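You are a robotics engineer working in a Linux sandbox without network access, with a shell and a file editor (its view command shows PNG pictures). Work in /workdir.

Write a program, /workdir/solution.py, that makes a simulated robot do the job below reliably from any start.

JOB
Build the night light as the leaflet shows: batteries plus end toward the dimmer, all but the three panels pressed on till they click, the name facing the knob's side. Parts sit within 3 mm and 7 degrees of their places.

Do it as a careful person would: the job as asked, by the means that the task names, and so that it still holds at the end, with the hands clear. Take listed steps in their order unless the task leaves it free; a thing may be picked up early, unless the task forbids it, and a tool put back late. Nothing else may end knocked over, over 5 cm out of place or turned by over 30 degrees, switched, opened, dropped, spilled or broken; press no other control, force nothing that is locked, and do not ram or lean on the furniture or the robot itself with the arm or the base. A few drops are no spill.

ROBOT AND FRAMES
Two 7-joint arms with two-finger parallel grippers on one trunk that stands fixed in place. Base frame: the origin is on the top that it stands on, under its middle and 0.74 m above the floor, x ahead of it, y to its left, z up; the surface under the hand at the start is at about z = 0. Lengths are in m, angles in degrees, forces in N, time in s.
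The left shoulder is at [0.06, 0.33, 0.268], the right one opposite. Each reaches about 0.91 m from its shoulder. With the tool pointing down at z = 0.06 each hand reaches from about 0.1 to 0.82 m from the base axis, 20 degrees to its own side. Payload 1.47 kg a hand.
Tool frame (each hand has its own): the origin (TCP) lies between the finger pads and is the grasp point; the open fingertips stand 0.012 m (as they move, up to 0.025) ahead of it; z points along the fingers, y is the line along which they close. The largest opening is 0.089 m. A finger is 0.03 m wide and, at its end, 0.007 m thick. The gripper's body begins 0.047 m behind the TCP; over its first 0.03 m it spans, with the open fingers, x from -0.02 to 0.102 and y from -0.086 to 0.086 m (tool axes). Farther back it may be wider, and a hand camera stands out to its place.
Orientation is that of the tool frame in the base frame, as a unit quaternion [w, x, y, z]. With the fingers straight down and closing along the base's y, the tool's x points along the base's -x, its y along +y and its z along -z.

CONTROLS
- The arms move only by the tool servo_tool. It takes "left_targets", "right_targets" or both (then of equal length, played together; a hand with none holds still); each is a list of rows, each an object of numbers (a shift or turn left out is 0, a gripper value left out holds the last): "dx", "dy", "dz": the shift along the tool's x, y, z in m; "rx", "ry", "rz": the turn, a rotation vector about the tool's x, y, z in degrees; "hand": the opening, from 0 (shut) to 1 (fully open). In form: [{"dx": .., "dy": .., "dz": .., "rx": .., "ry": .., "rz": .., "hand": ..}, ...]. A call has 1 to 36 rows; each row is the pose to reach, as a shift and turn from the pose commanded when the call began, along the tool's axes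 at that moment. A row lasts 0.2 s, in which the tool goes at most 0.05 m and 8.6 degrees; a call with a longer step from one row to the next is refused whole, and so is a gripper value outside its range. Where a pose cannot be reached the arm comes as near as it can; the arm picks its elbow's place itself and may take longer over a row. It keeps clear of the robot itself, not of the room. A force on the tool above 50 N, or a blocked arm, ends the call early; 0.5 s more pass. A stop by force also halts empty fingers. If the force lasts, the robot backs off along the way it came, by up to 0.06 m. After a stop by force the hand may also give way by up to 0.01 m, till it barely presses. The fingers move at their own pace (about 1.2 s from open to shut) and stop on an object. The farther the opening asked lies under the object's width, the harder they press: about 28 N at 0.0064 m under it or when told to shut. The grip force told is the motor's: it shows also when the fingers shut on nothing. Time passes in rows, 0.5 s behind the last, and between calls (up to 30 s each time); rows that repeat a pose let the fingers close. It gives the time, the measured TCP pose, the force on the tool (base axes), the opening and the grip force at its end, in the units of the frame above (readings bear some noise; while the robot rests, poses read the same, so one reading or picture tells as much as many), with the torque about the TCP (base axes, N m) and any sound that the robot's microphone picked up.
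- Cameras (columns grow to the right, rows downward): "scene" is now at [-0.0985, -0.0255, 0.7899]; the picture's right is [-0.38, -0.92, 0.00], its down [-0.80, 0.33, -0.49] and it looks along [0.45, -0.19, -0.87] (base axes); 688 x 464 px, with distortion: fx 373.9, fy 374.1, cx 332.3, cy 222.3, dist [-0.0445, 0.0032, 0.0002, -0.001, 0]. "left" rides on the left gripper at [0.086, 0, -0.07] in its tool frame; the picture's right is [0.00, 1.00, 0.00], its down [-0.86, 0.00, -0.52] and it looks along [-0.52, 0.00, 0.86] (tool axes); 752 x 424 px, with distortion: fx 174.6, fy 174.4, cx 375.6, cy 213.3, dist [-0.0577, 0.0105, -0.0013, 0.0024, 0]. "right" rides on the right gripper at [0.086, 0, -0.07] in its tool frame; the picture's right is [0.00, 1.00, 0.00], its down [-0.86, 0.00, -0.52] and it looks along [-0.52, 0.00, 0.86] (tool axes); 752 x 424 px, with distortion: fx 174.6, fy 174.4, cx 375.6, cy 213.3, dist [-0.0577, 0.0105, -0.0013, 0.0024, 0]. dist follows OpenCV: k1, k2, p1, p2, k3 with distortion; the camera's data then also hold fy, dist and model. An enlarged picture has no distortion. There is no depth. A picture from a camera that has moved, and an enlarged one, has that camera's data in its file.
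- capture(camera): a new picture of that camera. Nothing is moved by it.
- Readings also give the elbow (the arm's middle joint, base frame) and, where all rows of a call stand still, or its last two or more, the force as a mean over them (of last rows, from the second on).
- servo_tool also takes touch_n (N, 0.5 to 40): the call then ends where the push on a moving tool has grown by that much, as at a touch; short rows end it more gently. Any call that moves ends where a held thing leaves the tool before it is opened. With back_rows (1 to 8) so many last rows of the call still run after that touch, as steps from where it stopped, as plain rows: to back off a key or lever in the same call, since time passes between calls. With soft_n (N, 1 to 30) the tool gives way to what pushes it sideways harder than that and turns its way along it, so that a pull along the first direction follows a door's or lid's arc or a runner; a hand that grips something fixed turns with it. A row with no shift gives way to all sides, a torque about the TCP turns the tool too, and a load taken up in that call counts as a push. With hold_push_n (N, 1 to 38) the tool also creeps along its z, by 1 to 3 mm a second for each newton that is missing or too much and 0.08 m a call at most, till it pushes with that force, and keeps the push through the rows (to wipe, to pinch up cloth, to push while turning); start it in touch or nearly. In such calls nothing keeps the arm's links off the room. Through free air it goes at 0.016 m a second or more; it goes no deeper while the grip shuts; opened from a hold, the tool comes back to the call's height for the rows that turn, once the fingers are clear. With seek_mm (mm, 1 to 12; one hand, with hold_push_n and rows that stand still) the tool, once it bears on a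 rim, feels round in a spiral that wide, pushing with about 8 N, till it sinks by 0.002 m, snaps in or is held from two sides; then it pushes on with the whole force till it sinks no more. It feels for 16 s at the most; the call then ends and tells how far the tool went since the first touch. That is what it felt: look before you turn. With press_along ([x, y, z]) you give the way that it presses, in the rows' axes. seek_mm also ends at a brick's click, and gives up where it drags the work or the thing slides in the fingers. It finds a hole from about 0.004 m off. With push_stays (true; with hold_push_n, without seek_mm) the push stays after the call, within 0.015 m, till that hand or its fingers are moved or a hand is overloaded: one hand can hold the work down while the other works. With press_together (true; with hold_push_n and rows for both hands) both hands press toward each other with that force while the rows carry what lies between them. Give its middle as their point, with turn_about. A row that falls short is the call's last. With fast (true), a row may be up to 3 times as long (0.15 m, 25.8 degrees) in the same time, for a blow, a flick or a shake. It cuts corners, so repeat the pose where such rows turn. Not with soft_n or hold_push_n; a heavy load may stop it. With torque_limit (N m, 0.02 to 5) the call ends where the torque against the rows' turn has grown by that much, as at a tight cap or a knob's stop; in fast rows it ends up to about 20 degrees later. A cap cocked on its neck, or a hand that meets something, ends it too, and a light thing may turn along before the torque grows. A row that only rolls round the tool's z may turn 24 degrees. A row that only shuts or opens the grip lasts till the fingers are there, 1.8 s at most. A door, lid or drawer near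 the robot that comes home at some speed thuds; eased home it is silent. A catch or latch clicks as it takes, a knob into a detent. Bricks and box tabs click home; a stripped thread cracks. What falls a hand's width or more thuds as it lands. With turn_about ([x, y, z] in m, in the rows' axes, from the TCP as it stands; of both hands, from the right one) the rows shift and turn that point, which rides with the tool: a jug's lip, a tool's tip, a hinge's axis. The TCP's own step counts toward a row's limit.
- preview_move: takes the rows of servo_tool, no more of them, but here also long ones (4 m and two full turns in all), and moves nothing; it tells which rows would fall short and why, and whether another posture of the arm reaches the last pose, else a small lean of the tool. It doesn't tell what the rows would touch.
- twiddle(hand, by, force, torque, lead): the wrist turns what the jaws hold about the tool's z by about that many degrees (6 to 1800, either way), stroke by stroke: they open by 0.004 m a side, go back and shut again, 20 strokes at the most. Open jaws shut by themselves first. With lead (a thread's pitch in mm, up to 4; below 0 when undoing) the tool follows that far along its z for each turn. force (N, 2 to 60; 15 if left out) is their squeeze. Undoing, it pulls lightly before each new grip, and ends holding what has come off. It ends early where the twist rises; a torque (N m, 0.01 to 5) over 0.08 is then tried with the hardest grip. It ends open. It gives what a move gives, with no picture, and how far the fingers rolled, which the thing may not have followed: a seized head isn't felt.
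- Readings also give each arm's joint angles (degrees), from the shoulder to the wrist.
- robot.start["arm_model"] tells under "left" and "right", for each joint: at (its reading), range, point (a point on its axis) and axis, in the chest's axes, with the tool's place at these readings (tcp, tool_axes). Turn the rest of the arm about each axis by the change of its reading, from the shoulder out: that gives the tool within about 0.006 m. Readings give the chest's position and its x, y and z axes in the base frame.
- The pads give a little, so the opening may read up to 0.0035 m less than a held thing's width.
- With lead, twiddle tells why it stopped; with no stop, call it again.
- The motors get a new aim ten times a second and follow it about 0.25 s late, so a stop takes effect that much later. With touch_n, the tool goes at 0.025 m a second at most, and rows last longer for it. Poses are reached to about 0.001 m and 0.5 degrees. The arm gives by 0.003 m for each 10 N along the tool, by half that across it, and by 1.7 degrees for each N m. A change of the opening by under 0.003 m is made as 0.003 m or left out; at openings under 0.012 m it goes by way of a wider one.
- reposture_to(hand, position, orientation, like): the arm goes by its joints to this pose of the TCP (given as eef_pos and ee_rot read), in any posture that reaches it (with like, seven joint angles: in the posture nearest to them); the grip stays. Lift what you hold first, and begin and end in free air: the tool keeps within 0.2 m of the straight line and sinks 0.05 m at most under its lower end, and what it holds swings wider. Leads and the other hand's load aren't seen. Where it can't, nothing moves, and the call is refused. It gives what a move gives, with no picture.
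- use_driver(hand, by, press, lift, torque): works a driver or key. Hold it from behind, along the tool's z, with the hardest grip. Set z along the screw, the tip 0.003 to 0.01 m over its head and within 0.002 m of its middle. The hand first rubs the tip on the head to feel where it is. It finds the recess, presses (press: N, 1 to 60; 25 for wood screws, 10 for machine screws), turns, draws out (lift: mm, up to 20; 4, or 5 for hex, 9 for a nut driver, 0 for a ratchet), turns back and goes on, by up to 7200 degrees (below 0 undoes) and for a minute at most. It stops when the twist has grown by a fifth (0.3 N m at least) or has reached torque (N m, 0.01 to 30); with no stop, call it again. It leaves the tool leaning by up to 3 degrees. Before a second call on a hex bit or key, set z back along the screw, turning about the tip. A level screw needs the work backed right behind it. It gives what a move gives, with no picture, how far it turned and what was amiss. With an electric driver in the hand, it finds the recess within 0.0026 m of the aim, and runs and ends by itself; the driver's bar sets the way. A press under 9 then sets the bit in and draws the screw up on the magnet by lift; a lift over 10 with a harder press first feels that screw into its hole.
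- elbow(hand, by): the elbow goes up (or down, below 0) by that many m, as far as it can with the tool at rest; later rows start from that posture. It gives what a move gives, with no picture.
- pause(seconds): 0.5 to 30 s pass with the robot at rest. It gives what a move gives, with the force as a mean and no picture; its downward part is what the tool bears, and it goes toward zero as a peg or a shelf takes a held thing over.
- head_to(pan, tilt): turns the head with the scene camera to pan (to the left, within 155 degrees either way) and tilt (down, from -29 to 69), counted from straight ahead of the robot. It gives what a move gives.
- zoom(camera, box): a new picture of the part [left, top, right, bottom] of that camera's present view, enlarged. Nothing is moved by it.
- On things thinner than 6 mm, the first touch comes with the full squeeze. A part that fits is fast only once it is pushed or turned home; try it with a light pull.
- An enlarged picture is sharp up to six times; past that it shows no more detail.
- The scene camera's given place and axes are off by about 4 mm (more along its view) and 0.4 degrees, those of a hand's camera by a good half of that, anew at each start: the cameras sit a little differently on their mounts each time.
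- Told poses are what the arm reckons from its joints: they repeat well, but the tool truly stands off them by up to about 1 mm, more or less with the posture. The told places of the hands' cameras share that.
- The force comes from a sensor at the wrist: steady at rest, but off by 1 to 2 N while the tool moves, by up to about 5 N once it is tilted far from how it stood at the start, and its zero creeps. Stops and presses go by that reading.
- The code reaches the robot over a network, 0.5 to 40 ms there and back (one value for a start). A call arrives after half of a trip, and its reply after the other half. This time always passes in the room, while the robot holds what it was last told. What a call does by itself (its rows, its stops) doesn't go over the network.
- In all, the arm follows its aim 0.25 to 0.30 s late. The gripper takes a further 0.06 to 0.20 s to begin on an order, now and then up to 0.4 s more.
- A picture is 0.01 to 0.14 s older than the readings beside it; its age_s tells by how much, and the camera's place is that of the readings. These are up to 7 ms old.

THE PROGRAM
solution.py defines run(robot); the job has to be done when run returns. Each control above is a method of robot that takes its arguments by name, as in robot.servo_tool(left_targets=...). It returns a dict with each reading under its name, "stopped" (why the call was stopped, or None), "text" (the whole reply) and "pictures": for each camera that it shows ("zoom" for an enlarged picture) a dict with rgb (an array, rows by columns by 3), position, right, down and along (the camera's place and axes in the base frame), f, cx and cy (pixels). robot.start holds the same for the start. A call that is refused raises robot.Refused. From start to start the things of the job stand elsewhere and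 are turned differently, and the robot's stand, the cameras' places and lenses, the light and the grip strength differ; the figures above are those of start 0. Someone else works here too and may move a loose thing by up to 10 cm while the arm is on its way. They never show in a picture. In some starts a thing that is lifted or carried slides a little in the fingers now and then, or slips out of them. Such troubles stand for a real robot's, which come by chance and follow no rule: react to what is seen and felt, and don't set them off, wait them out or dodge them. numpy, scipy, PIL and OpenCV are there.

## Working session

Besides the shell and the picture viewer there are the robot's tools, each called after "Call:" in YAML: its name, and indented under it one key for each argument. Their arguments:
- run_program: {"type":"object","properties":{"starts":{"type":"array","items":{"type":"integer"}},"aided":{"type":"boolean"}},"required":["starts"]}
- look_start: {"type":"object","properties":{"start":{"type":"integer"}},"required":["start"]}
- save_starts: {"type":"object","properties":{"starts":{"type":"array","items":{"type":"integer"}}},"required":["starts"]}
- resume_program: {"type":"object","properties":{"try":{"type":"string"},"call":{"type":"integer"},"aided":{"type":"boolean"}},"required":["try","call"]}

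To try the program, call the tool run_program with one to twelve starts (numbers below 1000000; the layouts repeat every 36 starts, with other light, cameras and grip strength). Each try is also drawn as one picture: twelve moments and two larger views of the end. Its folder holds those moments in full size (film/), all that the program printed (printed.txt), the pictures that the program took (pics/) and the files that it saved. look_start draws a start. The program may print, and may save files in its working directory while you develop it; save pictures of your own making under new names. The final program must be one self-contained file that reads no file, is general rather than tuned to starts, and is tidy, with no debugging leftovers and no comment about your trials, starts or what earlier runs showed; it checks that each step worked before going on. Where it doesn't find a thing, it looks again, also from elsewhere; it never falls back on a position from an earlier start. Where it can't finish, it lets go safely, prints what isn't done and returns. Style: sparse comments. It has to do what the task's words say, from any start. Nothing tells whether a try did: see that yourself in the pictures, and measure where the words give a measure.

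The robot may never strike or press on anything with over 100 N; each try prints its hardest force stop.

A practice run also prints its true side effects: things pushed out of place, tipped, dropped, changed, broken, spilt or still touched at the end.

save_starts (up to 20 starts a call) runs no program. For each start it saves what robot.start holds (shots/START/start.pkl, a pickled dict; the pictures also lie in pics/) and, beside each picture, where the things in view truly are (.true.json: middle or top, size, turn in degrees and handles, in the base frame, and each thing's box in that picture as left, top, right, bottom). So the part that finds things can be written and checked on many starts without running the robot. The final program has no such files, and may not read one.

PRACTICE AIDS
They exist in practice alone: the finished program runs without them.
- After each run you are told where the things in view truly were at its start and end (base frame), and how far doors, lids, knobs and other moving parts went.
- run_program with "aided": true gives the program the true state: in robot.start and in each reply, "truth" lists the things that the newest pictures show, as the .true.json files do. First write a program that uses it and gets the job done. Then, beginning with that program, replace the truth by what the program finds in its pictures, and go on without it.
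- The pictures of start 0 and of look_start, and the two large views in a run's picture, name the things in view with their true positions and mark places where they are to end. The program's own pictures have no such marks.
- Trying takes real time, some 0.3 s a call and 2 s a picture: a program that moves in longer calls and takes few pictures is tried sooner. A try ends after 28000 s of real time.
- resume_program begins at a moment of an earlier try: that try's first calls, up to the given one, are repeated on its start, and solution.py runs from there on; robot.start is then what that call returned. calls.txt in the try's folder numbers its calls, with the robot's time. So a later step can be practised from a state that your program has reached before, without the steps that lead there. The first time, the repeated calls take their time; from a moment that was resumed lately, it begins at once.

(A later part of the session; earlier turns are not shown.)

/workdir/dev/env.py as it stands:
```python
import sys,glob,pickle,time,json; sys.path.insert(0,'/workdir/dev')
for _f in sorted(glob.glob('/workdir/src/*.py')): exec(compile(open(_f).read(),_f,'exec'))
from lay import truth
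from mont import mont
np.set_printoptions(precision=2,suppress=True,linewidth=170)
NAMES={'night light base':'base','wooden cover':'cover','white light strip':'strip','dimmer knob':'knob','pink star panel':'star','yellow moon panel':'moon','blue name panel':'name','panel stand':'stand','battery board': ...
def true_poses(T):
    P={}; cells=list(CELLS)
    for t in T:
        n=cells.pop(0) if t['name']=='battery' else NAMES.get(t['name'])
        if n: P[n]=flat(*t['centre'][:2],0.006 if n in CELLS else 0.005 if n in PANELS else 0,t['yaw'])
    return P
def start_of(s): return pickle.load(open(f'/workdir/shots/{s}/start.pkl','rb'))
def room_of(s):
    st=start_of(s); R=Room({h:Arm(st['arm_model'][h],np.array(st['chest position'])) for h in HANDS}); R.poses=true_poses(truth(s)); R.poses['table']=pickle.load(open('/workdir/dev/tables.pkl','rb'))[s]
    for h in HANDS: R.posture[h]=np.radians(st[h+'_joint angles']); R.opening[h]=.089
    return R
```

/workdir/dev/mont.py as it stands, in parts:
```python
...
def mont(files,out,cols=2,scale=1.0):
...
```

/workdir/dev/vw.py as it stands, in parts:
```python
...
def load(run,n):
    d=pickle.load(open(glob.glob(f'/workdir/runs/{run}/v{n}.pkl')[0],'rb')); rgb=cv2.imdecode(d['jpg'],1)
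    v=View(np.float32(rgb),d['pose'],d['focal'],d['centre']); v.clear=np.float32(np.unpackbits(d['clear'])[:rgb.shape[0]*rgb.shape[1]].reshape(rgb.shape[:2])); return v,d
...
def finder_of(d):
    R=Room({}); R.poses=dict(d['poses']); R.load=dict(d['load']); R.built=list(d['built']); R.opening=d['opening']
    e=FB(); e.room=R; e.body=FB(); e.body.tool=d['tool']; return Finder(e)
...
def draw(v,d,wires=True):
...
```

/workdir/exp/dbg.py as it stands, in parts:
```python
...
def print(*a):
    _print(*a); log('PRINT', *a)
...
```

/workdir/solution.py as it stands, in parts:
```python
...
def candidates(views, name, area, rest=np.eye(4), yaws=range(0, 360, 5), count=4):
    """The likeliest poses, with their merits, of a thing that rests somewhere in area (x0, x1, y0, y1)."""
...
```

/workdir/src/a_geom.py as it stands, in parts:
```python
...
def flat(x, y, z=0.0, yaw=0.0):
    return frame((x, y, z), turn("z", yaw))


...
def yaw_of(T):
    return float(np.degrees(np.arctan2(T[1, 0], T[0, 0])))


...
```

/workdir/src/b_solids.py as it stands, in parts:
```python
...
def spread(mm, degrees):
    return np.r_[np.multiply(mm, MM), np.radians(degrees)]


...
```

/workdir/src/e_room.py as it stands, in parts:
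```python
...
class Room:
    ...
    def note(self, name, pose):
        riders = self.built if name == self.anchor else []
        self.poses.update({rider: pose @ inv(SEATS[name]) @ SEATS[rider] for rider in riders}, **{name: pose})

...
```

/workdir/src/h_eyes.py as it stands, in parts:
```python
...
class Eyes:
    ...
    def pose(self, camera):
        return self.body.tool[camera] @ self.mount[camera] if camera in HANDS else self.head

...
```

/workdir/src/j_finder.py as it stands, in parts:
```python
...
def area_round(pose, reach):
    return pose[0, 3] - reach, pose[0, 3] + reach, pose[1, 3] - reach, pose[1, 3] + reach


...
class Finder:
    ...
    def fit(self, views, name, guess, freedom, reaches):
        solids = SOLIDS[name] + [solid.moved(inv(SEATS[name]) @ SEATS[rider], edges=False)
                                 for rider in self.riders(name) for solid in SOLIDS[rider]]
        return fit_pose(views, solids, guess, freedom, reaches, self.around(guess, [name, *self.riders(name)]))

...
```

Call:
run_program:
  starts: [1,3,7,10,0,2,4,5]
  aided: true

```text
start 1: the program ran to its end; ended at 553 s after 451 calls; force stops 0; side effects: none; picture: runs/019_start1/film.png
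truly, at the start (base frame, m): night light base middle [0.308, -0.261, 0.026], turned -162.0 degrees; yellow moon panel middle [0.37, -0.478, 0.046], turned -83.0 degrees; blue name panel middle [0.381, -0.572, 0.06], turned -83.0 degrees; pink star panel middle [0.361, -0.403, 0.046], turned -83.0 degrees; battery middle [0.165, -0.097, 0.013], turned -117.0 degrees; battery middle [0.209, -0.12, 0.013], turned -117.0 degrees; white light strip middle [0.4, 0.039, 0.007], turned 174.0 degrees; wooden cover middle [0.099, -0.501, 0.018], turned -147.0 degrees; dimmer knob middle [0.067, -0.068, 0.009], turned -136.0 degrees; panel stand middle [0.372, -0.498, 0.009], turned -83.0 degrees; leaflet middle [0.593, -0.27, 0.133], turned -82.0 degrees; battery board middle [0.186, -0.108, 0.005], turned -117.0 degrees
truly, at the end (base frame, m): night light base middle [0.308, -0.261, 0.026], turned -162.0 degrees; yellow moon panel middle [0.372, -0.254, 0.073], turned -162.0 degrees; blue name panel middle [0.311, -0.273, 0.087], turned -162.0 degrees; pink star panel middle [0.25, -0.292, 0.073], turned -162.0 degrees; battery middle [0.302, -0.251, 0.024], turned -163.0 degrees; battery middle [0.361, -0.232, 0.024], turned -162.0 degrees; white light strip middle [0.312, -0.273, 0.024], turned -162.0 degrees; wooden cover middle [0.308, -0.261, 0.026], turned -162.0 degrees; dimmer knob middle [0.24, -0.271, 0.053], turned 2.0 degrees

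start 3: the program ran to its end; ended at 538 s after 433 calls; force stops 0; side effects: none; picture: runs/019_start3/film.png
truly, at the start (base frame, m): night light base middle [0.295, -0.064, 0.026], turned 166.0 degrees; yellow moon panel middle [0.491, -0.199, 0.046], turned -43.0 degrees; blue name panel middle [0.56, -0.265, 0.06], turned -43.0 degrees; pink star panel middle [0.436, -0.148, 0.046], turned -43.0 degrees; battery middle [0.118, 0.037, 0.013], turned -54.0 degrees; battery middle [0.159, 0.067, 0.013], turned -54.0 degrees; white light strip middle [0.146, -0.242, 0.007], turned -86.0 degrees; wooden cover middle [0.328, -0.31, 0.018], turned 29.0 degrees; dimmer knob middle [0.087, 0.132, 0.009], turned 6.0 degrees; leaflet middle [0.482, 0.027, 0.133], turned -47.0 degrees; battery board middle [0.138, 0.051, 0.005], turned -54.0 degrees; panel stand middle [0.505, -0.213, 0.009], turned -43.0 degrees
truly, at the end (base frame, m): night light base middle [0.292, -0.063, 0.026], turned 166.0 degrees; yellow moon panel middle [0.504, -0.2, 0.019], turned -42.0 degrees; blue name panel middle [0.56, -0.265, 0.06], turned -43.0 degrees; pink star panel middle [0.227, -0.061, 0.073], turned 166.0 degrees; white light strip middle [0.289, -0.076, 0.024], turned 166.0 degrees; wooden cover middle [0.292, -0.063, 0.026], turned 166.0 degrees; dimmer knob middle [0.229, -0.037, 0.053], turned -93.0 degrees
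knob: the knob is not seen well from near
knob: the knob has moved
moon: stopped in row 4 (right hand): the held thing left the tool; the commanded pose is now the measured one
Stopped: not found: moon.

start 7: the program ran to its end; ended at 299 s after 230 calls; force stops 0; side effects: nl cover is still touched; picture: runs/019_start7/film.png
truly, at the start (base frame, m): night light base middle [0.229, -0.222, 0.026], turned -69.0 degrees; yellow moon panel middle [0.351, -0.316, 0.046], turned -93.0 degrees; blue name panel middle [0.347, -0.411, 0.06], turned -93.0 degrees; pink star panel middle [0.354, -0.241, 0.046], turned -93.0 degrees; battery middle [0.122, 0.029, 0.013], turned -91.0 degrees; battery middle [0.172, 0.028, 0.013], turned -91.0 degrees; white light strip middle [0.32, 0.061, 0.007], turned -67.0 degrees; wooden cover middle [0.196, -0.462, 0.018], turned -53.0 degrees; dimmer knob middle [0.307, -0.071, 0.009], turned -97.0 degrees; leaflet middle [0.509, -0.263, 0.133], turned -91.0 degrees; panel stand middle [0.35, -0.336, 0.009], turned -93.0 degrees; pillar candle middle [0.6, -0.75, 0.055], turned -83.0 degrees; battery board middle [0.146, 0.029, 0.005], turned -91.0 degrees
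truly, at the end (base frame, m): night light base middle [0.228, -0.221, 0.026], turned -69.0 degrees; yellow moon panel middle [0.351, -0.316, 0.046], turned -93.0 degrees; blue name panel middle [0.347, -0.411, 0.06], turned -93.0 degrees; pink star panel middle [0.354, -0.241, 0.046], turned -93.0 degrees; battery middle [0.219, -0.227, 0.024], turned -69.0 degrees; battery middle [0.197, -0.169, 0.024], turned -69.0 degrees; white light strip middle [0.241, -0.217, 0.024], turned -69.0 degrees; wooden cover middle [0.158, -0.295, 0.594], turned 20.0 degrees; dimmer knob middle [0.307, -0.071, 0.009], turned -97.0 degrees
cover: the base is not seen well from near
cover: the base is not seen well from near
cover: the base is not seen well from near
cover: the base is not seen well from near
Stopped: the base is not seen well from near.

start 10: the program ran to its end; ended at 508 s after 419 calls; force stops 0; side effects: nl knob is still touched; picture: runs/019_start10/film.png
truly, at the start (base frame, m): night light base middle [0.204, -0.263, 0.026], turned -102.0 degrees; yellow moon panel middle [0.346, -0.493, 0.046], turned -95.0 degrees; blue name panel middle [0.338, -0.587, 0.06], turned -95.0 degrees; pink star panel middle [0.353, -0.418, 0.046], turned -95.0 degrees; battery middle [0.252, -0.095, 0.013], turned -72.0 degrees; battery middle [0.3, -0.079, 0.013], turned -72.0 degrees; white light strip middle [0.368, -0.263, 0.007], turned 99.0 degrees; wooden cover middle [0.16, -0.487, 0.018], turned -41.0 degrees; dimmer knob middle [0.276, 0.01, 0.009], turned 57.0 degrees; panel stand middle [0.345, -0.513, 0.009], turned -95.0 degrees; battery board middle [0.275, -0.088, 0.005], turned -72.0 degrees; leaflet middle [0.609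, -0.299, 0.133], turned -98.0 degrees
truly, at the end (base frame, m): night light base middle [0.204, -0.264, 0.026], turned -102.0 degrees; yellow moon panel middle [0.346, -0.493, 0.046], turned -95.0 degrees; blue name panel middle [0.338, -0.587, 0.06], turned -95.0 degrees; pink star panel middle [0.353, -0.418, 0.046], turned -95.0 degrees; battery middle [0.205, -0.203, 0.024], turned -102.0 degrees; battery middle [0.192, -0.263, 0.025], turned -102.0 degrees; white light strip middle [0.216, -0.266, 0.024], turned 78.0 degrees; wooden cover middle [0.204, -0.264, 0.026], turned -102.0 degrees; dimmer knob middle [0.429, 0.197, 0.559], turned -151.0 degrees
strip: the base has moved
strip: the base has moved
cover: the right arm has no free way
cover: reposture_to was refused: it found no way there; nothing moved
cover: the cover does not go in
knob: the knob is not seen well from near
knob: the knob is not where it was
knob: the knob is not where it was
knob: reposture_to was refused: it found no way there; nothing moved
Stopped: reposture_to was refused: it found no way there; nothing moved.

start 0: the program ran to its end; ended at 531 s after 440 calls; force stops 0; side effects: none; picture: runs/019_start0/film.png
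truly, at the start (base frame, m): night light base middle [0.192, -0.173, 0.026], turned -60.0 degrees; yellow moon panel middle [0.42, -0.412, 0.046], turned -91.0 degrees; blue name panel middle [0.418, -0.507, 0.06], turned -91.0 degrees; pink star panel middle [0.421, -0.337, 0.046], turned -91.0 degrees; battery middle [0.288, 0.016, 0.013], turned -78.0 degrees; battery middle [0.337, 0.027, 0.013], turned -78.0 degrees; white light strip middle [0.418, -0.008, 0.007], turned 75.0 degrees; wooden cover middle [0.266, -0.471, 0.018], turned 26.0 degrees; dimmer knob middle [0.39, -0.129, 0.009], turned 76.0 degrees; panel stand middle [0.419, -0.432, 0.009], turned -91.0 degrees; leaflet middle [0.576, -0.109, 0.133], turned -93.0 degrees; battery board middle [0.311, 0.021, 0.005], turned -78.0 degrees; pillar candle middle [0.65, -0.75, 0.055], turned -83.0 degrees
truly, at the end (base frame, m): night light base middle [0.192, -0.174, 0.026], turned -60.0 degrees; yellow moon panel middle [0.172, -0.111, 0.073], turned -60.0 degrees; blue name panel middle [0.204, -0.167, 0.087], turned -60.0 degrees; pink star panel middle [0.236, -0.223, 0.073], turned -60.0 degrees; battery middle [0.153, -0.127, 0.025], turned -60.0 degrees; battery middle [0.184, -0.181, 0.024], turned -60.0 degrees; white light strip middle [0.204, -0.167, 0.024], turned 120.0 degrees; wooden cover middle [0.192, -0.174, 0.026], turned -60.0 degrees; dimmer knob middle [0.217, -0.238, 0.053], turned 107.0 degrees

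start 2: the program ran to its end; ended at 525 s after 446 calls; force stops 0; side effects: none; picture: runs/019_start2/film.png
truly, at the start (base frame, m): night light base middle [0.235, -0.246, 0.026], turned 89.0 degrees; yellow moon panel middle [0.371, -0.359, 0.046], turned -106.0 degrees; blue name panel middle [0.344, -0.45, 0.06], turned -106.0 degrees; pink star panel middle [0.391, -0.287, 0.046], turned -106.0 degrees; battery middle [0.179, -0.001, 0.013], turned -109.0 degrees; battery middle [0.226, -0.017, 0.013], turned -109.0 degrees; white light strip middle [0.121, 0.097, 0.007], turned 2.0 degrees; wooden cover middle [0.377, -0.104, 0.018], turned -50.0 degrees; dimmer knob middle [0.392, 0.114, 0.009], turned -75.0 degrees; panel stand middle [0.365, -0.378, 0.009], turned -106.0 degrees; leaflet middle [0.629, -0.095, 0.133], turned -92.0 degrees; battery board middle [0.202, -0.009, 0.005], turned -109.0 degrees
truly, at the end (base frame, m): night light base middle [0.235, -0.246, 0.026], turned 89.0 degrees; yellow moon panel middle [0.221, -0.31, 0.073], turned 89.0 degrees; blue name panel middle [0.222, -0.245, 0.087], turned 89.0 degrees; pink star panel middle [0.224, -0.181, 0.073], turned 89.0 degrees; battery middle [0.245, -0.306, 0.024], turned 89.0 degrees; wooden cover middle [0.235, -0.246, 0.026], turned 89.0 degrees; dimmer knob middle [0.248, -0.178, 0.053], turned -75.0 degrees

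start 4: the program ran to its end; ended at 612 s after 584 calls; force stops 0; side effects: nl moon is still touched; picture: runs/019_start4/film.png
truly, at the start (base frame, m): night light base middle [0.333, -0.176, 0.026], turned 153.0 degrees; yellow moon panel middle [0.444, -0.424, 0.046], turned -106.0 degrees; blue name panel middle [0.418, -0.516, 0.06], turned -106.0 degrees; pink star panel middle [0.465, -0.352, 0.046], turned -106.0 degrees; battery middle [0.26, 0.029, 0.013], turned -102.0 degrees; battery middle [0.309, 0.019, 0.013], turned -102.0 degrees; white light strip middle [0.404, 0.104, 0.007], turned -64.0 degrees; wooden cover middle [0.234, -0.38, 0.018], turned -59.0 degrees; dimmer knob middle [0.191, -0.164, 0.009], turned -79.0 degrees; panel stand middle [0.439, -0.443, 0.009], turned -106.0 degrees; battery board middle [0.283, 0.025, 0.005], turned -102.0 degrees; leaflet middle [0.631, -0.309, 0.133], turned -89.0 degrees; pillar candle middle [0.65, -0.75, 0.055], turned -83.0 degrees
truly, at the end (base frame, m): night light base middle [0.327, -0.174, 0.026], turned 152.0 degrees; yellow moon panel middle [0.208, -0.277, 0.598], turned -160.0 degrees; blue name panel middle [0.418, -0.516, 0.06], turned -106.0 degrees; pink star panel middle [0.265, -0.156, 0.073], turned 152.0 degrees; battery middle [0.385, -0.193, 0.024], turned 152.0 degrees; battery middle [0.331, -0.164, 0.024], turned 152.0 degrees; white light strip middle [0.321, -0.186, 0.024], turned -28.0 degrees; wooden cover middle [0.327, -0.174, 0.026], turned 152.0 degrees; dimmer knob middle [0.272, -0.133, 0.053], turned -106.0 degrees
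moon: the moon does not go in
moon: the moon does not go in
moon: the right hand met something
moon: the moon does not go in
Stopped: the moon does not go in.

start 5: the program ran to its end; ended at 545 s after 484 calls; force stops 0; side effects: none; picture: runs/019_start5/film.png
truly, at the start (base frame, m): night light base middle [0.348, 0.013, 0.026], turned 145.0 degrees; yellow moon panel middle [0.389, -0.204, 0.046], turned -90.0 degrees; blue name panel middle [0.389, -0.299, 0.06], turned -90.0 degrees; pink star panel middle [0.39, -0.129, 0.046], turned -90.0 degrees; battery middle [0.112, 0.132, 0.013], turned -84.0 degrees; battery middle [0.161, 0.137, 0.013], turned -84.0 degrees; white light strip middle [0.362, 0.196, 0.007], turned 156.0 degrees; wooden cover middle [0.144, -0.121, 0.018], turned -93.0 degrees; dimmer knob middle [0.137, 0.054, 0.009], turned 80.0 degrees; panel stand middle [0.389, -0.224, 0.009], turned -90.0 degrees; leaflet middle [0.58, -0.024, 0.133], turned -93.0 degrees; battery board middle [0.135, 0.134, 0.005], turned -84.0 degrees
truly, at the end (base frame, m): night light base middle [0.347, 0.015, 0.026], turned 145.0 degrees; yellow moon panel middle [0.392, -0.033, 0.073], turned 145.0 degrees; blue name panel middle [0.339, 0.005, 0.087], turned 144.0 degrees; pink star panel middle [0.287, 0.042, 0.073], turned 144.0 degrees; white light strip middle [0.34, 0.005, 0.024], turned 145.0 degrees; wooden cover middle [0.347, 0.015, 0.026], turned 144.0 degrees; dimmer knob middle [0.298, 0.064, 0.053], turned 135.0 degrees
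cover: the cover is not seen well from near
cover: the cover has moved
name: reposture_to was refused: it found no way there; nothing moved
```

```bash
cd /workdir; grep -h -E "REFUSED" runs/019*/log.txt | sed 's/array//g; s/  */ /g' | cut -c1-250; grep -n -B3 -A8 "PRINT knob: the knob is not seen" runs/019_start3/log.txt | cut -c1-160;  grep -n -A12 "plan moon" runs/019_start3/log.txt | cut -c1-160
```

```text
[231/38] REFUSED reposture_to right [ 90. -8. 0. 49. 0. 139. 0.] {'left': ([ 89., 10., 1., 41., -0., 130., 0.]), 'right': ([ 51., -14., 1., 50., 0., 144., 16.])} reposture_to was refused: it found no way there; nothing moved
[417/70] REFUSED reposture_to left [ 73. 32. 6. 88. 3. 47. -26.] {'left': ([ 20., 14., 26., 111., 5., 67., -137.]), 'right': ([ 21., -8., -0., 49., -0., 139., 0.])} reposture_to was refused: it found no way there; nothing moved
[423/61] REFUSED reposture_to left [ 55. 10. 0. 40. 0. 130. 0.] {'left': ([ 35., -1., 5., 68., 0., 114., 5.]), 'right': ([ 51., -8., 3., 49., 0., 139., -1.])} reposture_to was refused: it found no way there; nothing moved
172-[248/37]    recognise knob 1 ['0.90/18', '0.84/16'] 
173-[248/37]   spot knob [ 86.2 131.6   0. ] -0.0 err [-0.8 -0.4 -0.5] -6.0 tilt 0
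174-[252/38]    measure knob 0.39 16 [-0.28  0.01  0.8  -0.01  0.01  0.  ]
175:[252/38] PRINT knob: the knob is not seen well from near
176-[253/38] plan knob right 16.7 [ 0.    0.   29.08] 0
177-[255/38]    posture right [ 84.   4.   3. 125.  -0.  51. -93.] [100.   4. -13. 125.   1.  52. -94.] [ 84.   4.   3. 125.  -0.  52. -93.]
178-[257/39]    recognise knob 0 [] 
179-[258/40]    recognise knob 1 ['0.87/20'] 
180-[258/40]   spot knob [134.  150.8   0. ] -0.0 err [-1.  -0.2 -0.5] -5.0 tilt 0
181-[258/40] PRINT knob: the knob has moved
182-[258/40] plan knob right 16.7 [ 0.    0.   29.08] 0
183-[262/41]    recognise knob 1 ['0.85/17', '0.84/16'] 
253:[353/54] plan moon right 19.1 [ 0.    0.   76.65] 0
254-[359/55]    recognise moon 3 ['0.93/81'] 
255-[359/55]   spot moon [ 489.9 -199.4    5. ] -42.5 err [-0.5 -1.1  0. ] 0.5 tilt 0
256-[363/56]    measure moon 0.95 175 [ 0.29  0.16 -0.69 -0.11 -0.01 -0.31]
257-[363/56]    measure moon 0.9 168 [-0.26 -0.04 -0.09 -0.04  0.1   0.06]
258-[363/56]   near moon [ 490.  -199.4    4.9] -42.8 err [-0.5 -1.  -0.1] 0.2 tilt 0
259-[367/56]    grip 0.0038
260-[369/56] STOPPED stopped in row 4 (right hand): the held thing left the tool; the commanded pose is now the measured one
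261-[369/56] PRINT moon: stopped in row 4 (right hand): the held thing left the tool; the commanded pose is now the measured one
262-[380/63]    recognise moon 4 [] 
263-[380/63]    recognise moon 4 [] 
264-[385/64]    recognise moon 0 [] 
265-[385/64]    recognise moon 0 [] 
```

View /workdir/runs/019_start3/film.png

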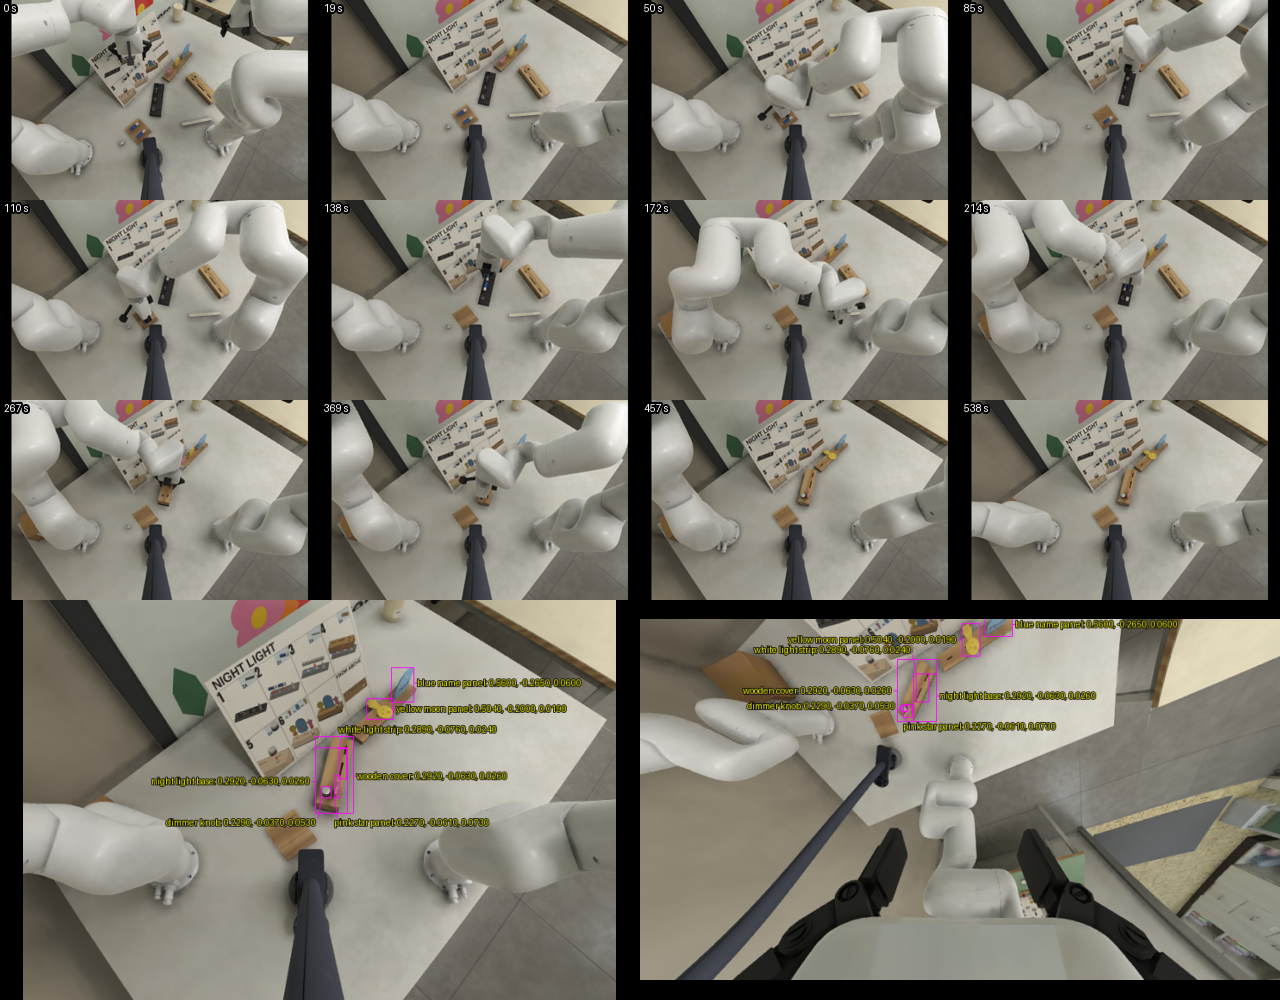

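```bash
cd /workdir; sed -n '/plan cover/,$p' runs/019_start7/log.txt | cut -c1-170 | head -24; echo; sed -n '/plan moon/,$p' runs/019_start4/log.txt | grep -v "down" | cut -c1-170 | head -40; sed -n '/plan moon/,$p' runs/019_start4/log.txt | grep "down" | head -12
```

```text
[189/31] plan cover right 6.3 [65.52 -0.   38.61] 15
[196/32]    recognise cover 8 ['0.96/322'] 
[196/32]   spot cover [ 195.9 -461.9    0. ] -53.1 err [-0.1 -0.1  0. ] -0.1 tilt 0
[200/33]    measure cover 0.98 595 [-0.27 -0.   -0.8  -0.02  0.12 -0.06]
[200/33]    measure cover 0.96 587 [ 0.01 -0.14 -0.25 -0.14  0.41  0.07]
[200/33]   near cover [ 195.6 -461.8   -0.3] -53.1 err [-0.4 -0.2 -0.3] -0.1 tilt 0
[204/33]    grip 0.0579
[208/34]    load cover 0.98 42 [-0.84 -0.01  0.54  0.03  3.55 -0.04]
[208/34]   load cover [ 195.8 -462.7  131.7] -53.1 err [-0.7 -0.6 -0.3] -0.1 tilt 4
[213/35]    recognise base 4 ['0.82/83', '0.75/68'] 
[213/35]   spot base [ 234.8 -222.3    0. ] -68.7 err [3.7 5.8] 0.3 tilt 0
[213/35]    measure base 0.64 66 [-0.09 -1.92  3.41 -0.23 -0.35 -0.14]
[213/35] PRINT cover: the base is not seen well from near
[214/36]    load cover 0.96 101 [-0.49 -0.03  0.12 -0.01  0.16  0.06]
[214/36]   load cover [ 326.4 -183.8  129.3] -68.7 err [-1.4 -0.  -0.7] 0.3 tilt 0
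[218/37]    recognise base 4 ['0.81/83', '0.73/70'] 
[218/37]   spot base [ 235.2 -221.7    0. ] -68.7 err [3.3 6.4] 0.3 tilt 0
[218/37]    measure base 0.61 65 [ 0.55 -1.85  3.91 -0.27 -0.34 -0.17]
[218/37] PRINT cover: the base is not seen well from near
[219/38]    load cover 0.97 100 [ 0.04  0.02 -0.07 -0.04  0.02  0.03]
[219/38]   load cover [ 332.2 -183.7  129.8] -68.7 err [-1.1  0.6 -0.2] 0.3 tilt 0
[223/39]    recognise base 4 ['0.82/84', '0.75/72'] 
[223/39]   spot base [ 235.2 -222.3    0. ] -68.6 err [3.8 6.2] 0.4 tilt 0
[223/39]    measure base 0.6 64 [ 0.03 -2.15  3.55 -0.24 -0.18 -0.17]

[352/50] plan moon right 18.8 [ 0.    0.   76.65] 0
[359/51]    recognise moon 2 ['0.91/75'] 
[359/51]   spot moon [ 444.  -423.1    5. ] -105.2 err [-0.9 -0.2  0. ] 0.8 tilt 0
[363/52]    measure moon 0.93 142 [ 0.27  0.47 -1.23  0.01  0.22 -0.42]
[363/52]    measure moon 0.88 137 [-0.4  -0.2  -0.08 -0.05  0.22 -0.39]
[363/52]   near moon [ 444.3 -423.     4.9] -106.0 err [-1.   0.1 -0.1] -0.0 tilt 0
[367/52]    grip 0.0041
[371/53]    load moon 0.86 24 [-1.49  0.22  0.24 -0.18 -0.05  0.2 ]
[371/53]   load moon [ 444.5 -424.4  136.3] -106.0 err [ 0.2  0.4 -0.7] -0.0 tilt 0
[374/54]    recognise cover 8 ['0.95/146'] 
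[374/54]   spot cover [ 332.1 -174.7    8. ] 153.4 err [ 0.5 -1.2  0. ] 0.4 tilt 0
[374/54]    measure cover 0.95 145 [ 0.07 -0.06 -0.53 -0.17 -0.2   0.02]
[377/55]    load moon 0.95 38 [ 0.42 -0.21  0.09  0.37  0.65 -0.11]
[377/55]   load moon [ 384.8 -214.6   63.4] 153.4 err [-0.2 -0.4  5.4] -0.6 tilt 0
[377/55]    measure cover 0.98 128 [-0.05  0.1  -0.54 -0.07 -0.08 -0.01]
[377/55]   close cover [ 332.1 -174.7    6.9] 153.4 err [ 0.5 -1.2 -1.1] 0.4 tilt 0
[380/55]    aim error [  0.51   0.44 -16.36   0.04  -0.07   0.04]
[380/55]   aimed moon [ 383.8 -215.6   47.3] 153.3
[387/55]    rests at 6.6 True
[391/56]    load moon 0.95 38 [ 0.53 -0.05  0.16 -0.11  0.8  -0.03]
[391/56]   load moon [ 385.3 -215.5   62.3] 153.5 err [-0.7 -0.2  5.3] -0.5 tilt 0
[391/56]    measure cover 0.97 125 [ 0.99  0.32 -0.04 -0.1  -0.03 -0.17]
[391/56]   close cover [ 331.  -174.6    6.9] 153.2 err [ 1.   0.1 -1.1] 0.2 tilt 0
[394/56]    aim error [  0.06  -0.72 -17.82  -0.18  -0.18  -0.26]
[394/56]   aimed moon [ 382.8 -214.7   48.7] 153.5
[398/56]    rests at 17.8 True
[402/56]    aim error [  0.5   -0.53 -18.03   0.19  -0.15   0.2 ]
[402/56]   aimed moon [ 383.  -215.3   48.9] 153.0
[405/56]    rests at 17.9 True
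[409/56]    aim error [ -0.08   0.16 -18.02   0.21  -0.04   0.07]
[409/56]   aimed moon [ 383.  -214.4   48.9] 153.1
[411/56]    rests at 17.9 True
[415/56]    aim error [  0.15  -0.76 -18.03  -0.29  -0.16  -0.04]
[415/56]   aimed moon [ 382.  -214.5   48.9] 153.2
[418/56]    rests at 18.0 True
[422/56]    aim error [ -0.26  -0.68 -17.92  -0.09  -0.32  -0.15]
[422/56]   aimed moon [ 383.1 -214.8   48.8] 153.3
[426/56]    rests at 17.8 True
[427/56] PRINT moon: the moon does not go in
[430/57]    load moon 0.82 45 [ 0.08 -0.08  0.26  0.36  0.02 -0.04]
[381/55]      down [ 0.8  0.1 13.7] [ 1.  -0.8  0.7] 5
[382/55]      down [ 0.8  0.2 11.6] [ 0.4 -0.7  0.5] 5
[383/55]      down [0.3 0.1 9.6] [ 1.4 -0.4  0.6] 5
[384/55]      down [ 0.5 -0.1  7.3] [ 1.2 -0.4 -0.1] 5
[385/55]      down [ 0.5 -0.2  6.6] [ 0.7 -1.   2.9] 5
[386/55]      down [0.5 0.1 6.6] [-1.2 -2.4  8.5] 5
[395/56]      down [ 0.3  0.7 17.8] [-1.6  0.5  5.7] 5
[396/56]      down [ 0.   0.7 17.8] [-0.3 -0.4  5.7] 5
[397/56]      down [ 0.2  0.8 17.8] [-1.5  0.1  7.4] 5
[403/56]      down [ 1.1  0.9 17.9] [-0.4 -0.9  3.8] 5
[404/56]      down [ 1.3  0.6 17.9] [-0.8 -0.2  7.2] 5
[410/56]      down [ 0.5  0.3 17.9] [-1.9 -2.1  6.8] 5
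```

```bash
cd /workdir/dev; python3 vw.py 019_start4 2 .9 53 55 && cp ../pics/m.png ../pics/a.png; python3 vw.py 019_start7 2 .9 34 35; python3 -c "
import cv2,numpy as np
cv2.imwrite('/workdir/pics/m.png',np.vstack([cv2.imread('/workdir/pics/a.png'),cv2.imread('/workdir/pics/m.png')]))"
```

```text
(no output)
```

```bash
cd /workdir; grep -v "down" runs/019_start10/log.txt | sed -n '/plan strip/,$p' | grep -v -E "posture|  measure .* (0\.9|1\.0)|aimed|released|HEARD snap|grip" | cut -c1-150 | head -90
```

```text
[136/24] plan strip left 18.6 [ 0.    0.   32.76] 0
[140/25]    recognise strip 2 ['1.00/132', '0.82/108'] 
[140/25]   spot strip [ 367.3 -264.     0. ] -80.9 err [ 0.9 -0.9 -0.2] -179.9 tilt 0
[144/26]   near strip [ 367.2 -263.7   -0.1] -80.9 err [ 0.6 -0.9 -0.3] -179.9 tilt 0
[152/27]    load strip 0.99 132 [-0.23 -0.25 -0.08  0.22 -0.31 -0.16]
[152/27]   load strip [ 366.7 -265.1  132.5] -80.4 err [ 0.8 -1.4  0.3] 179.6 tilt 0
[155/28]    recognise base 4 ['0.92/130', '0.78/142', '0.70/114'] 
[155/28]   spot base [ 204.8 -266.6    0. ] 78.4 err [-1.4 -1.1] -179.6 tilt 0
[155/28] PRINT strip: the base has moved
[156/29]    load strip 0.97 194 [ 0.25  0.17  0.85 -0.11 -0.01  0.04]
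[156/29]   load strip [ 215.7 -268.   129.5] -101.6 err [ 1.2 -1.1 -0.7] -179.6 tilt 0
[159/30]    recognise base 8 ['0.99/101', '0.76/93', '0.71/67'] 
[159/30]   spot base [ 203.2 -265.4    0. ] -101.6 err [ 0.5 -0.7] 0.4 tilt 0
[159/30] PRINT strip: the base has moved
[160/31]    load strip 0.96 187 [ 0.08  0.03 -0.11  0.06  0.09 -0.03]
[160/31]   load strip [ 192.2 -263.6  130.2] -101.6 err [ 0.8 -0.7 -1. ] -179.6 tilt 0
[163/32]    recognise base 4 ['0.99/179', '0.94/139'] 
[163/32]   spot base [ 203.2 -265.7    0. ] -101.6 err [ 0.9 -0.6] 0.4 tilt 0
[166/33]    load strip 0.98 192 [-0.17 -0.    0.32  0.01 -0.22  0.01]
[166/33]   load strip [ 216.  -268.6   42.7] -101.6 err [ 0.8 -0.9 -0.5] -179.6 tilt 0
[166/33]   close base [ 202.8 -265.3   -0.5] -101.6 err [ 0.5 -1.1] 0.4 tilt 0
[169/33]    aim error [-0.7  -0.13 -9.29 -0.17  0.26 -0.03]
[176/33]    rests at 0.7 True
[181/34]    recognise base 8 ['0.98/183', '0.84/151'] 
[181/34]   spot base [ 202.9 -265.7    0. ] -101.7 err [ 0.9 -0.9] 0.3 tilt 0
[182/35]    confirm strip 1.0 271 [-0.23  0.09  0.08 -0.25 -0.56  0.03]
[195/35]    pressed to -1.1 True
[197/35] plan cover right 12.2 [ 5.52  0.   38.61] 15
[204/36]    recognise cover 8 ['0.93/317'] 
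[204/36]   spot cover [ 160.5 -486.5    0. ] -41.0 err [0.1 0.7 0. ] 0.0 tilt 0
[208/37]   near cover [ 160.5 -486.2   -0.3] -41.0 err [-0.1  0.9 -0.3] -0.0 tilt 0
[216/38]    load cover 1.0 53 [-0.31 -0.1   0.73  0.   -0.21  0.16]
[216/38]   load cover [ 159.6 -486.7  134.9] -40.9 err [-0.6  0.1 -1.1] 0.1 tilt 0
[226/38] plan cover left 19.2 [ 0.    0.   39.33] 0
[227/38] PRINT cover: the right arm has no free way
[227/38] plan cover left 19.2 [ 0.    0.   39.33] 0
[231/38] plan cover left 19.1 [ 0.    0.   39.33] 0
[239/39]    recognise cover 8 ['1.00/340'] 
[239/39]   spot cover [400.1  19.3   0. ] 120.0 err [0.7 0.6 0. ] -0.0 tilt 0
[243/40]   near cover [400.3  19.2  -0.3] 120.0 err [ 0.6  0.5 -0.3] -0.0 tilt 0
[251/41]    load cover 0.75 81 [ 0.39 -0.03  1.6  -0.05 -0.35  0.07]
[251/41]   load cover [400.6  19.7 134.8] 119.9 err [ 0.6  0.  -2.2] -0.1 tilt 0
[255/42]    recognise base 2 ['0.99/89'] 
[255/42]   spot base [ 203.  -265.6    0. ] -101.9 err [ 0.8 -0.9] 0.1 tilt 0
[258/43]    load cover 0.83 85 [ 0.06 -0.08 -0.51 -0.05 -0.05 -0.03]
[258/43]   load cover [ 305.8 -286.9   64.5] -101.8 err [ 1.1 -1.  -1.5] 0.2 tilt 0
[258/43]   close base [ 202.7 -265.4   -0.5] -101.9 err [ 0.7 -1.2] 0.1 tilt 0
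[262/43]    aim error [ 0.23 -0.   -8.56 -0.04  0.4   0.31]
[268/43]    rests at 3.7 True
[272/43]    aim error [ 0.24 -0.41 -8.16 -0.   -0.02 -0.1 ]
[277/43]    rests at 3.6 True
[281/43]    aim error [ 0.35 -0.11 -8.26 -0.   -0.02 -0.17]
[286/43]    rests at 3.7 True
[290/43]    aim error [-0.25  0.39 -8.16 -0.   -0.02 -0.1 ]
[295/43]    rests at 3.8 True
[299/43]    aim error [ 0.04  0.64 -7.86 -0.   -0.02 -0.1 ]
[305/43]    rests at 3.8 True
[309/43]    aim error [-0.24 -0.4  -8.16 -0.   -0.02 -0.1 ]
[314/43]    rests at 3.8 True
[315/43] PRINT cover: the cover does not go in
[318/44]    load cover 0.96 104 [ 0.34  0.01  4.3  -0.13 -0.08 -0.13]
[318/44]   load cover [ 203.4 -263.   132.4] -101.6 err [ 0.  -0.6 -2.6] 0.4 tilt 0
[322/45]    recognise base 2 ['1.00/89'] 
[322/45]   spot base [ 203.  -264.7    0. ] -101.9 err [ 0.9 -0.9] 0.1 tilt 0
[325/46]    load cover 0.99 111 [-0.29 -0.06 -0.82 -0.03 -0.03  0.01]
[325/46]   load cover [ 306.  -287.    64.8] -102.1 err [ 0.1 -1.  -1.2] -0.1 tilt 0
[325/46]   close base [ 202.8 -264.4   -0.5] -102.0 err [ 0.7 -1.1] 0.0 tilt 0
[329/46]    aim error [-0.29  0.47 -8.54  0.33 -0.18  0.12]
[336/46]    rests at 0.4 True
[343/47]    recognise cover 8 ['1.00/334'] 
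[343/47]   spot cover [ 202.8 -264.7    8. ] -102.1 err [ 0.9 -1.1 -1. ] -0.1 tilt 0
[355/47]    pressed to -0.3 True
[357/47] plan knob left 13.7 [ 6.49  0.   31.59] 15
[361/48]    recognise knob 1 ['1.00/12'] 
[361/48]   spot knob [275.4  10.1   0. ] 0.1 err [-0.6  0.1 -0.5] -56.9 tilt 0
[365/49]    measure knob 0.4 12 [-0.03 -0.    0.23 -0.    0.01  0.  ]
[365/49] PRINT knob: the knob is not seen well from near
[366/49] plan knob left 13.4 [ 6.49  0.   31.59] 15
[370/50]    recognise knob 0 [] 
[371/51]    recognise knob 4 [] 
[371/51] PRINT knob: the knob is not where it was
[382/58]    recognise knob 5 ['0.96/22'] 
[382/58]   stock knob [374.6 -21.5   0. ] -0.3 err [ 6.6  3.5 -0.5] -51.3 tilt 0
[382/58] plan knob left 13.3 [ 6.49  0.   31.59] 15
[387/59]    recognise knob 1 [] 
[388/60]    recognise knob 1 [] 
[388/60] PRINT knob: the knob is not where it was
[399/67]    recognise knob 5 ['0.91/21'] 
[399/67]   stock knob [374.6 -21.5   0. ] -0.3 err [ 6.6  3.6 -0.5] -51.3 tilt 0
[399/67] plan knob left 13.2 [ 6.49  0.   31.59] 15
```

View /workdir/pics/m.png

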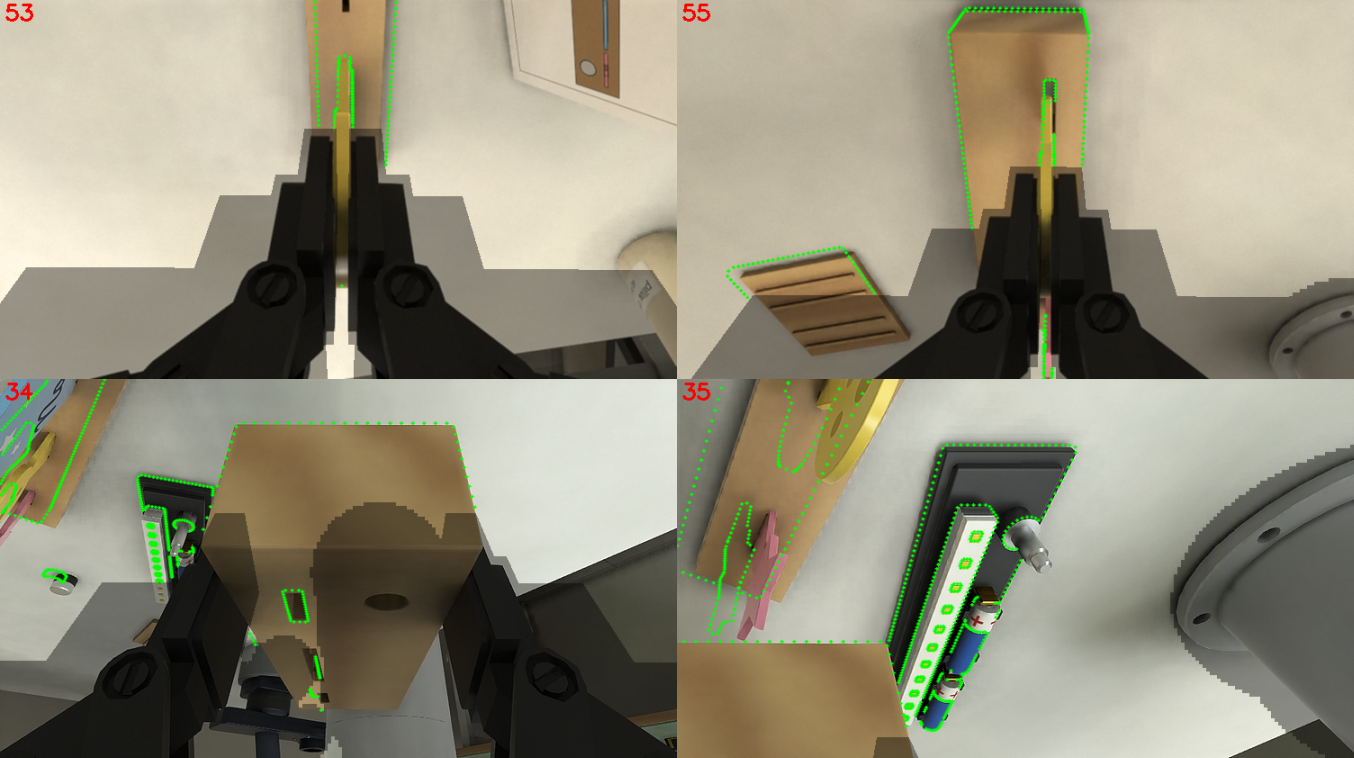

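```bash
cd /workdir/dev; cat > t12.py <<'E'
from vw import *
v,d=load('019_start7',35); F=finder_of(d); print(d['poses']['base'][:3,3]*1e3, yaw_of(d['poses']['base']), [(t['centre'],t['yaw']) for t in d['truth'] if 'base' in t['name']])
F.room.note('base',flat(.228,-.221,0,-69)); d['poses']=F.room.poses
a=draw(v,d); 
for g in (F.room.poses['base'],):
    f=F.fit([v],'base',g,spread((6,6,4),(.1,.1,8)),(8,5,3,1.5,1)); print(f.pose[:3,3]*1e3,f.score,f.count,f.shares)
    f=F.fit([v],'base',g,spread((2,2,1),(.1,.1,1)),(3,1.5,1)); print(f.pose[:3,3]*1e3,f.score,f.count,f.shares)
v,d=load('019_start7',35); F=finder_of(d)
for m,g in candidates([v],'base',area_round(d['poses']['base'],.025),yaws=-69+np.arange(-8,9,4)): print(m,g[:2,3])
mont([a[:,150:550],draw(v,d,False)[:,150:550]],'/workdir/pics/m.png',2,1.7)
E
python3 t12.py
```

```text
[ 228.79 -222.05    0.  ] -68.83233030558382 [([0.228, -0.221, 0.026], -69.0)]
[ 234.76 -222.29    9.03] 0.8217821782178217 83 {'black': np.float64(0.9873417721518988), 'brass': np.float64(0.3333333333333333), 'steel': np.float64(0.1875)}
[ 228.75 -221.46    0.71] 0.7864077669902912 81 {'black': np.float64(0.7283950617283951), 'brass': np.float64(1.0), 'steel': np.float64(1.0)}
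0.5173134803771973 [ 0.23 -0.22]
0.46051985025405884 [ 0.24 -0.25]
0.2023366540670395 [ 0.22 -0.2 ]
0.18519730865955353 [ 0.2  -0.24]
```

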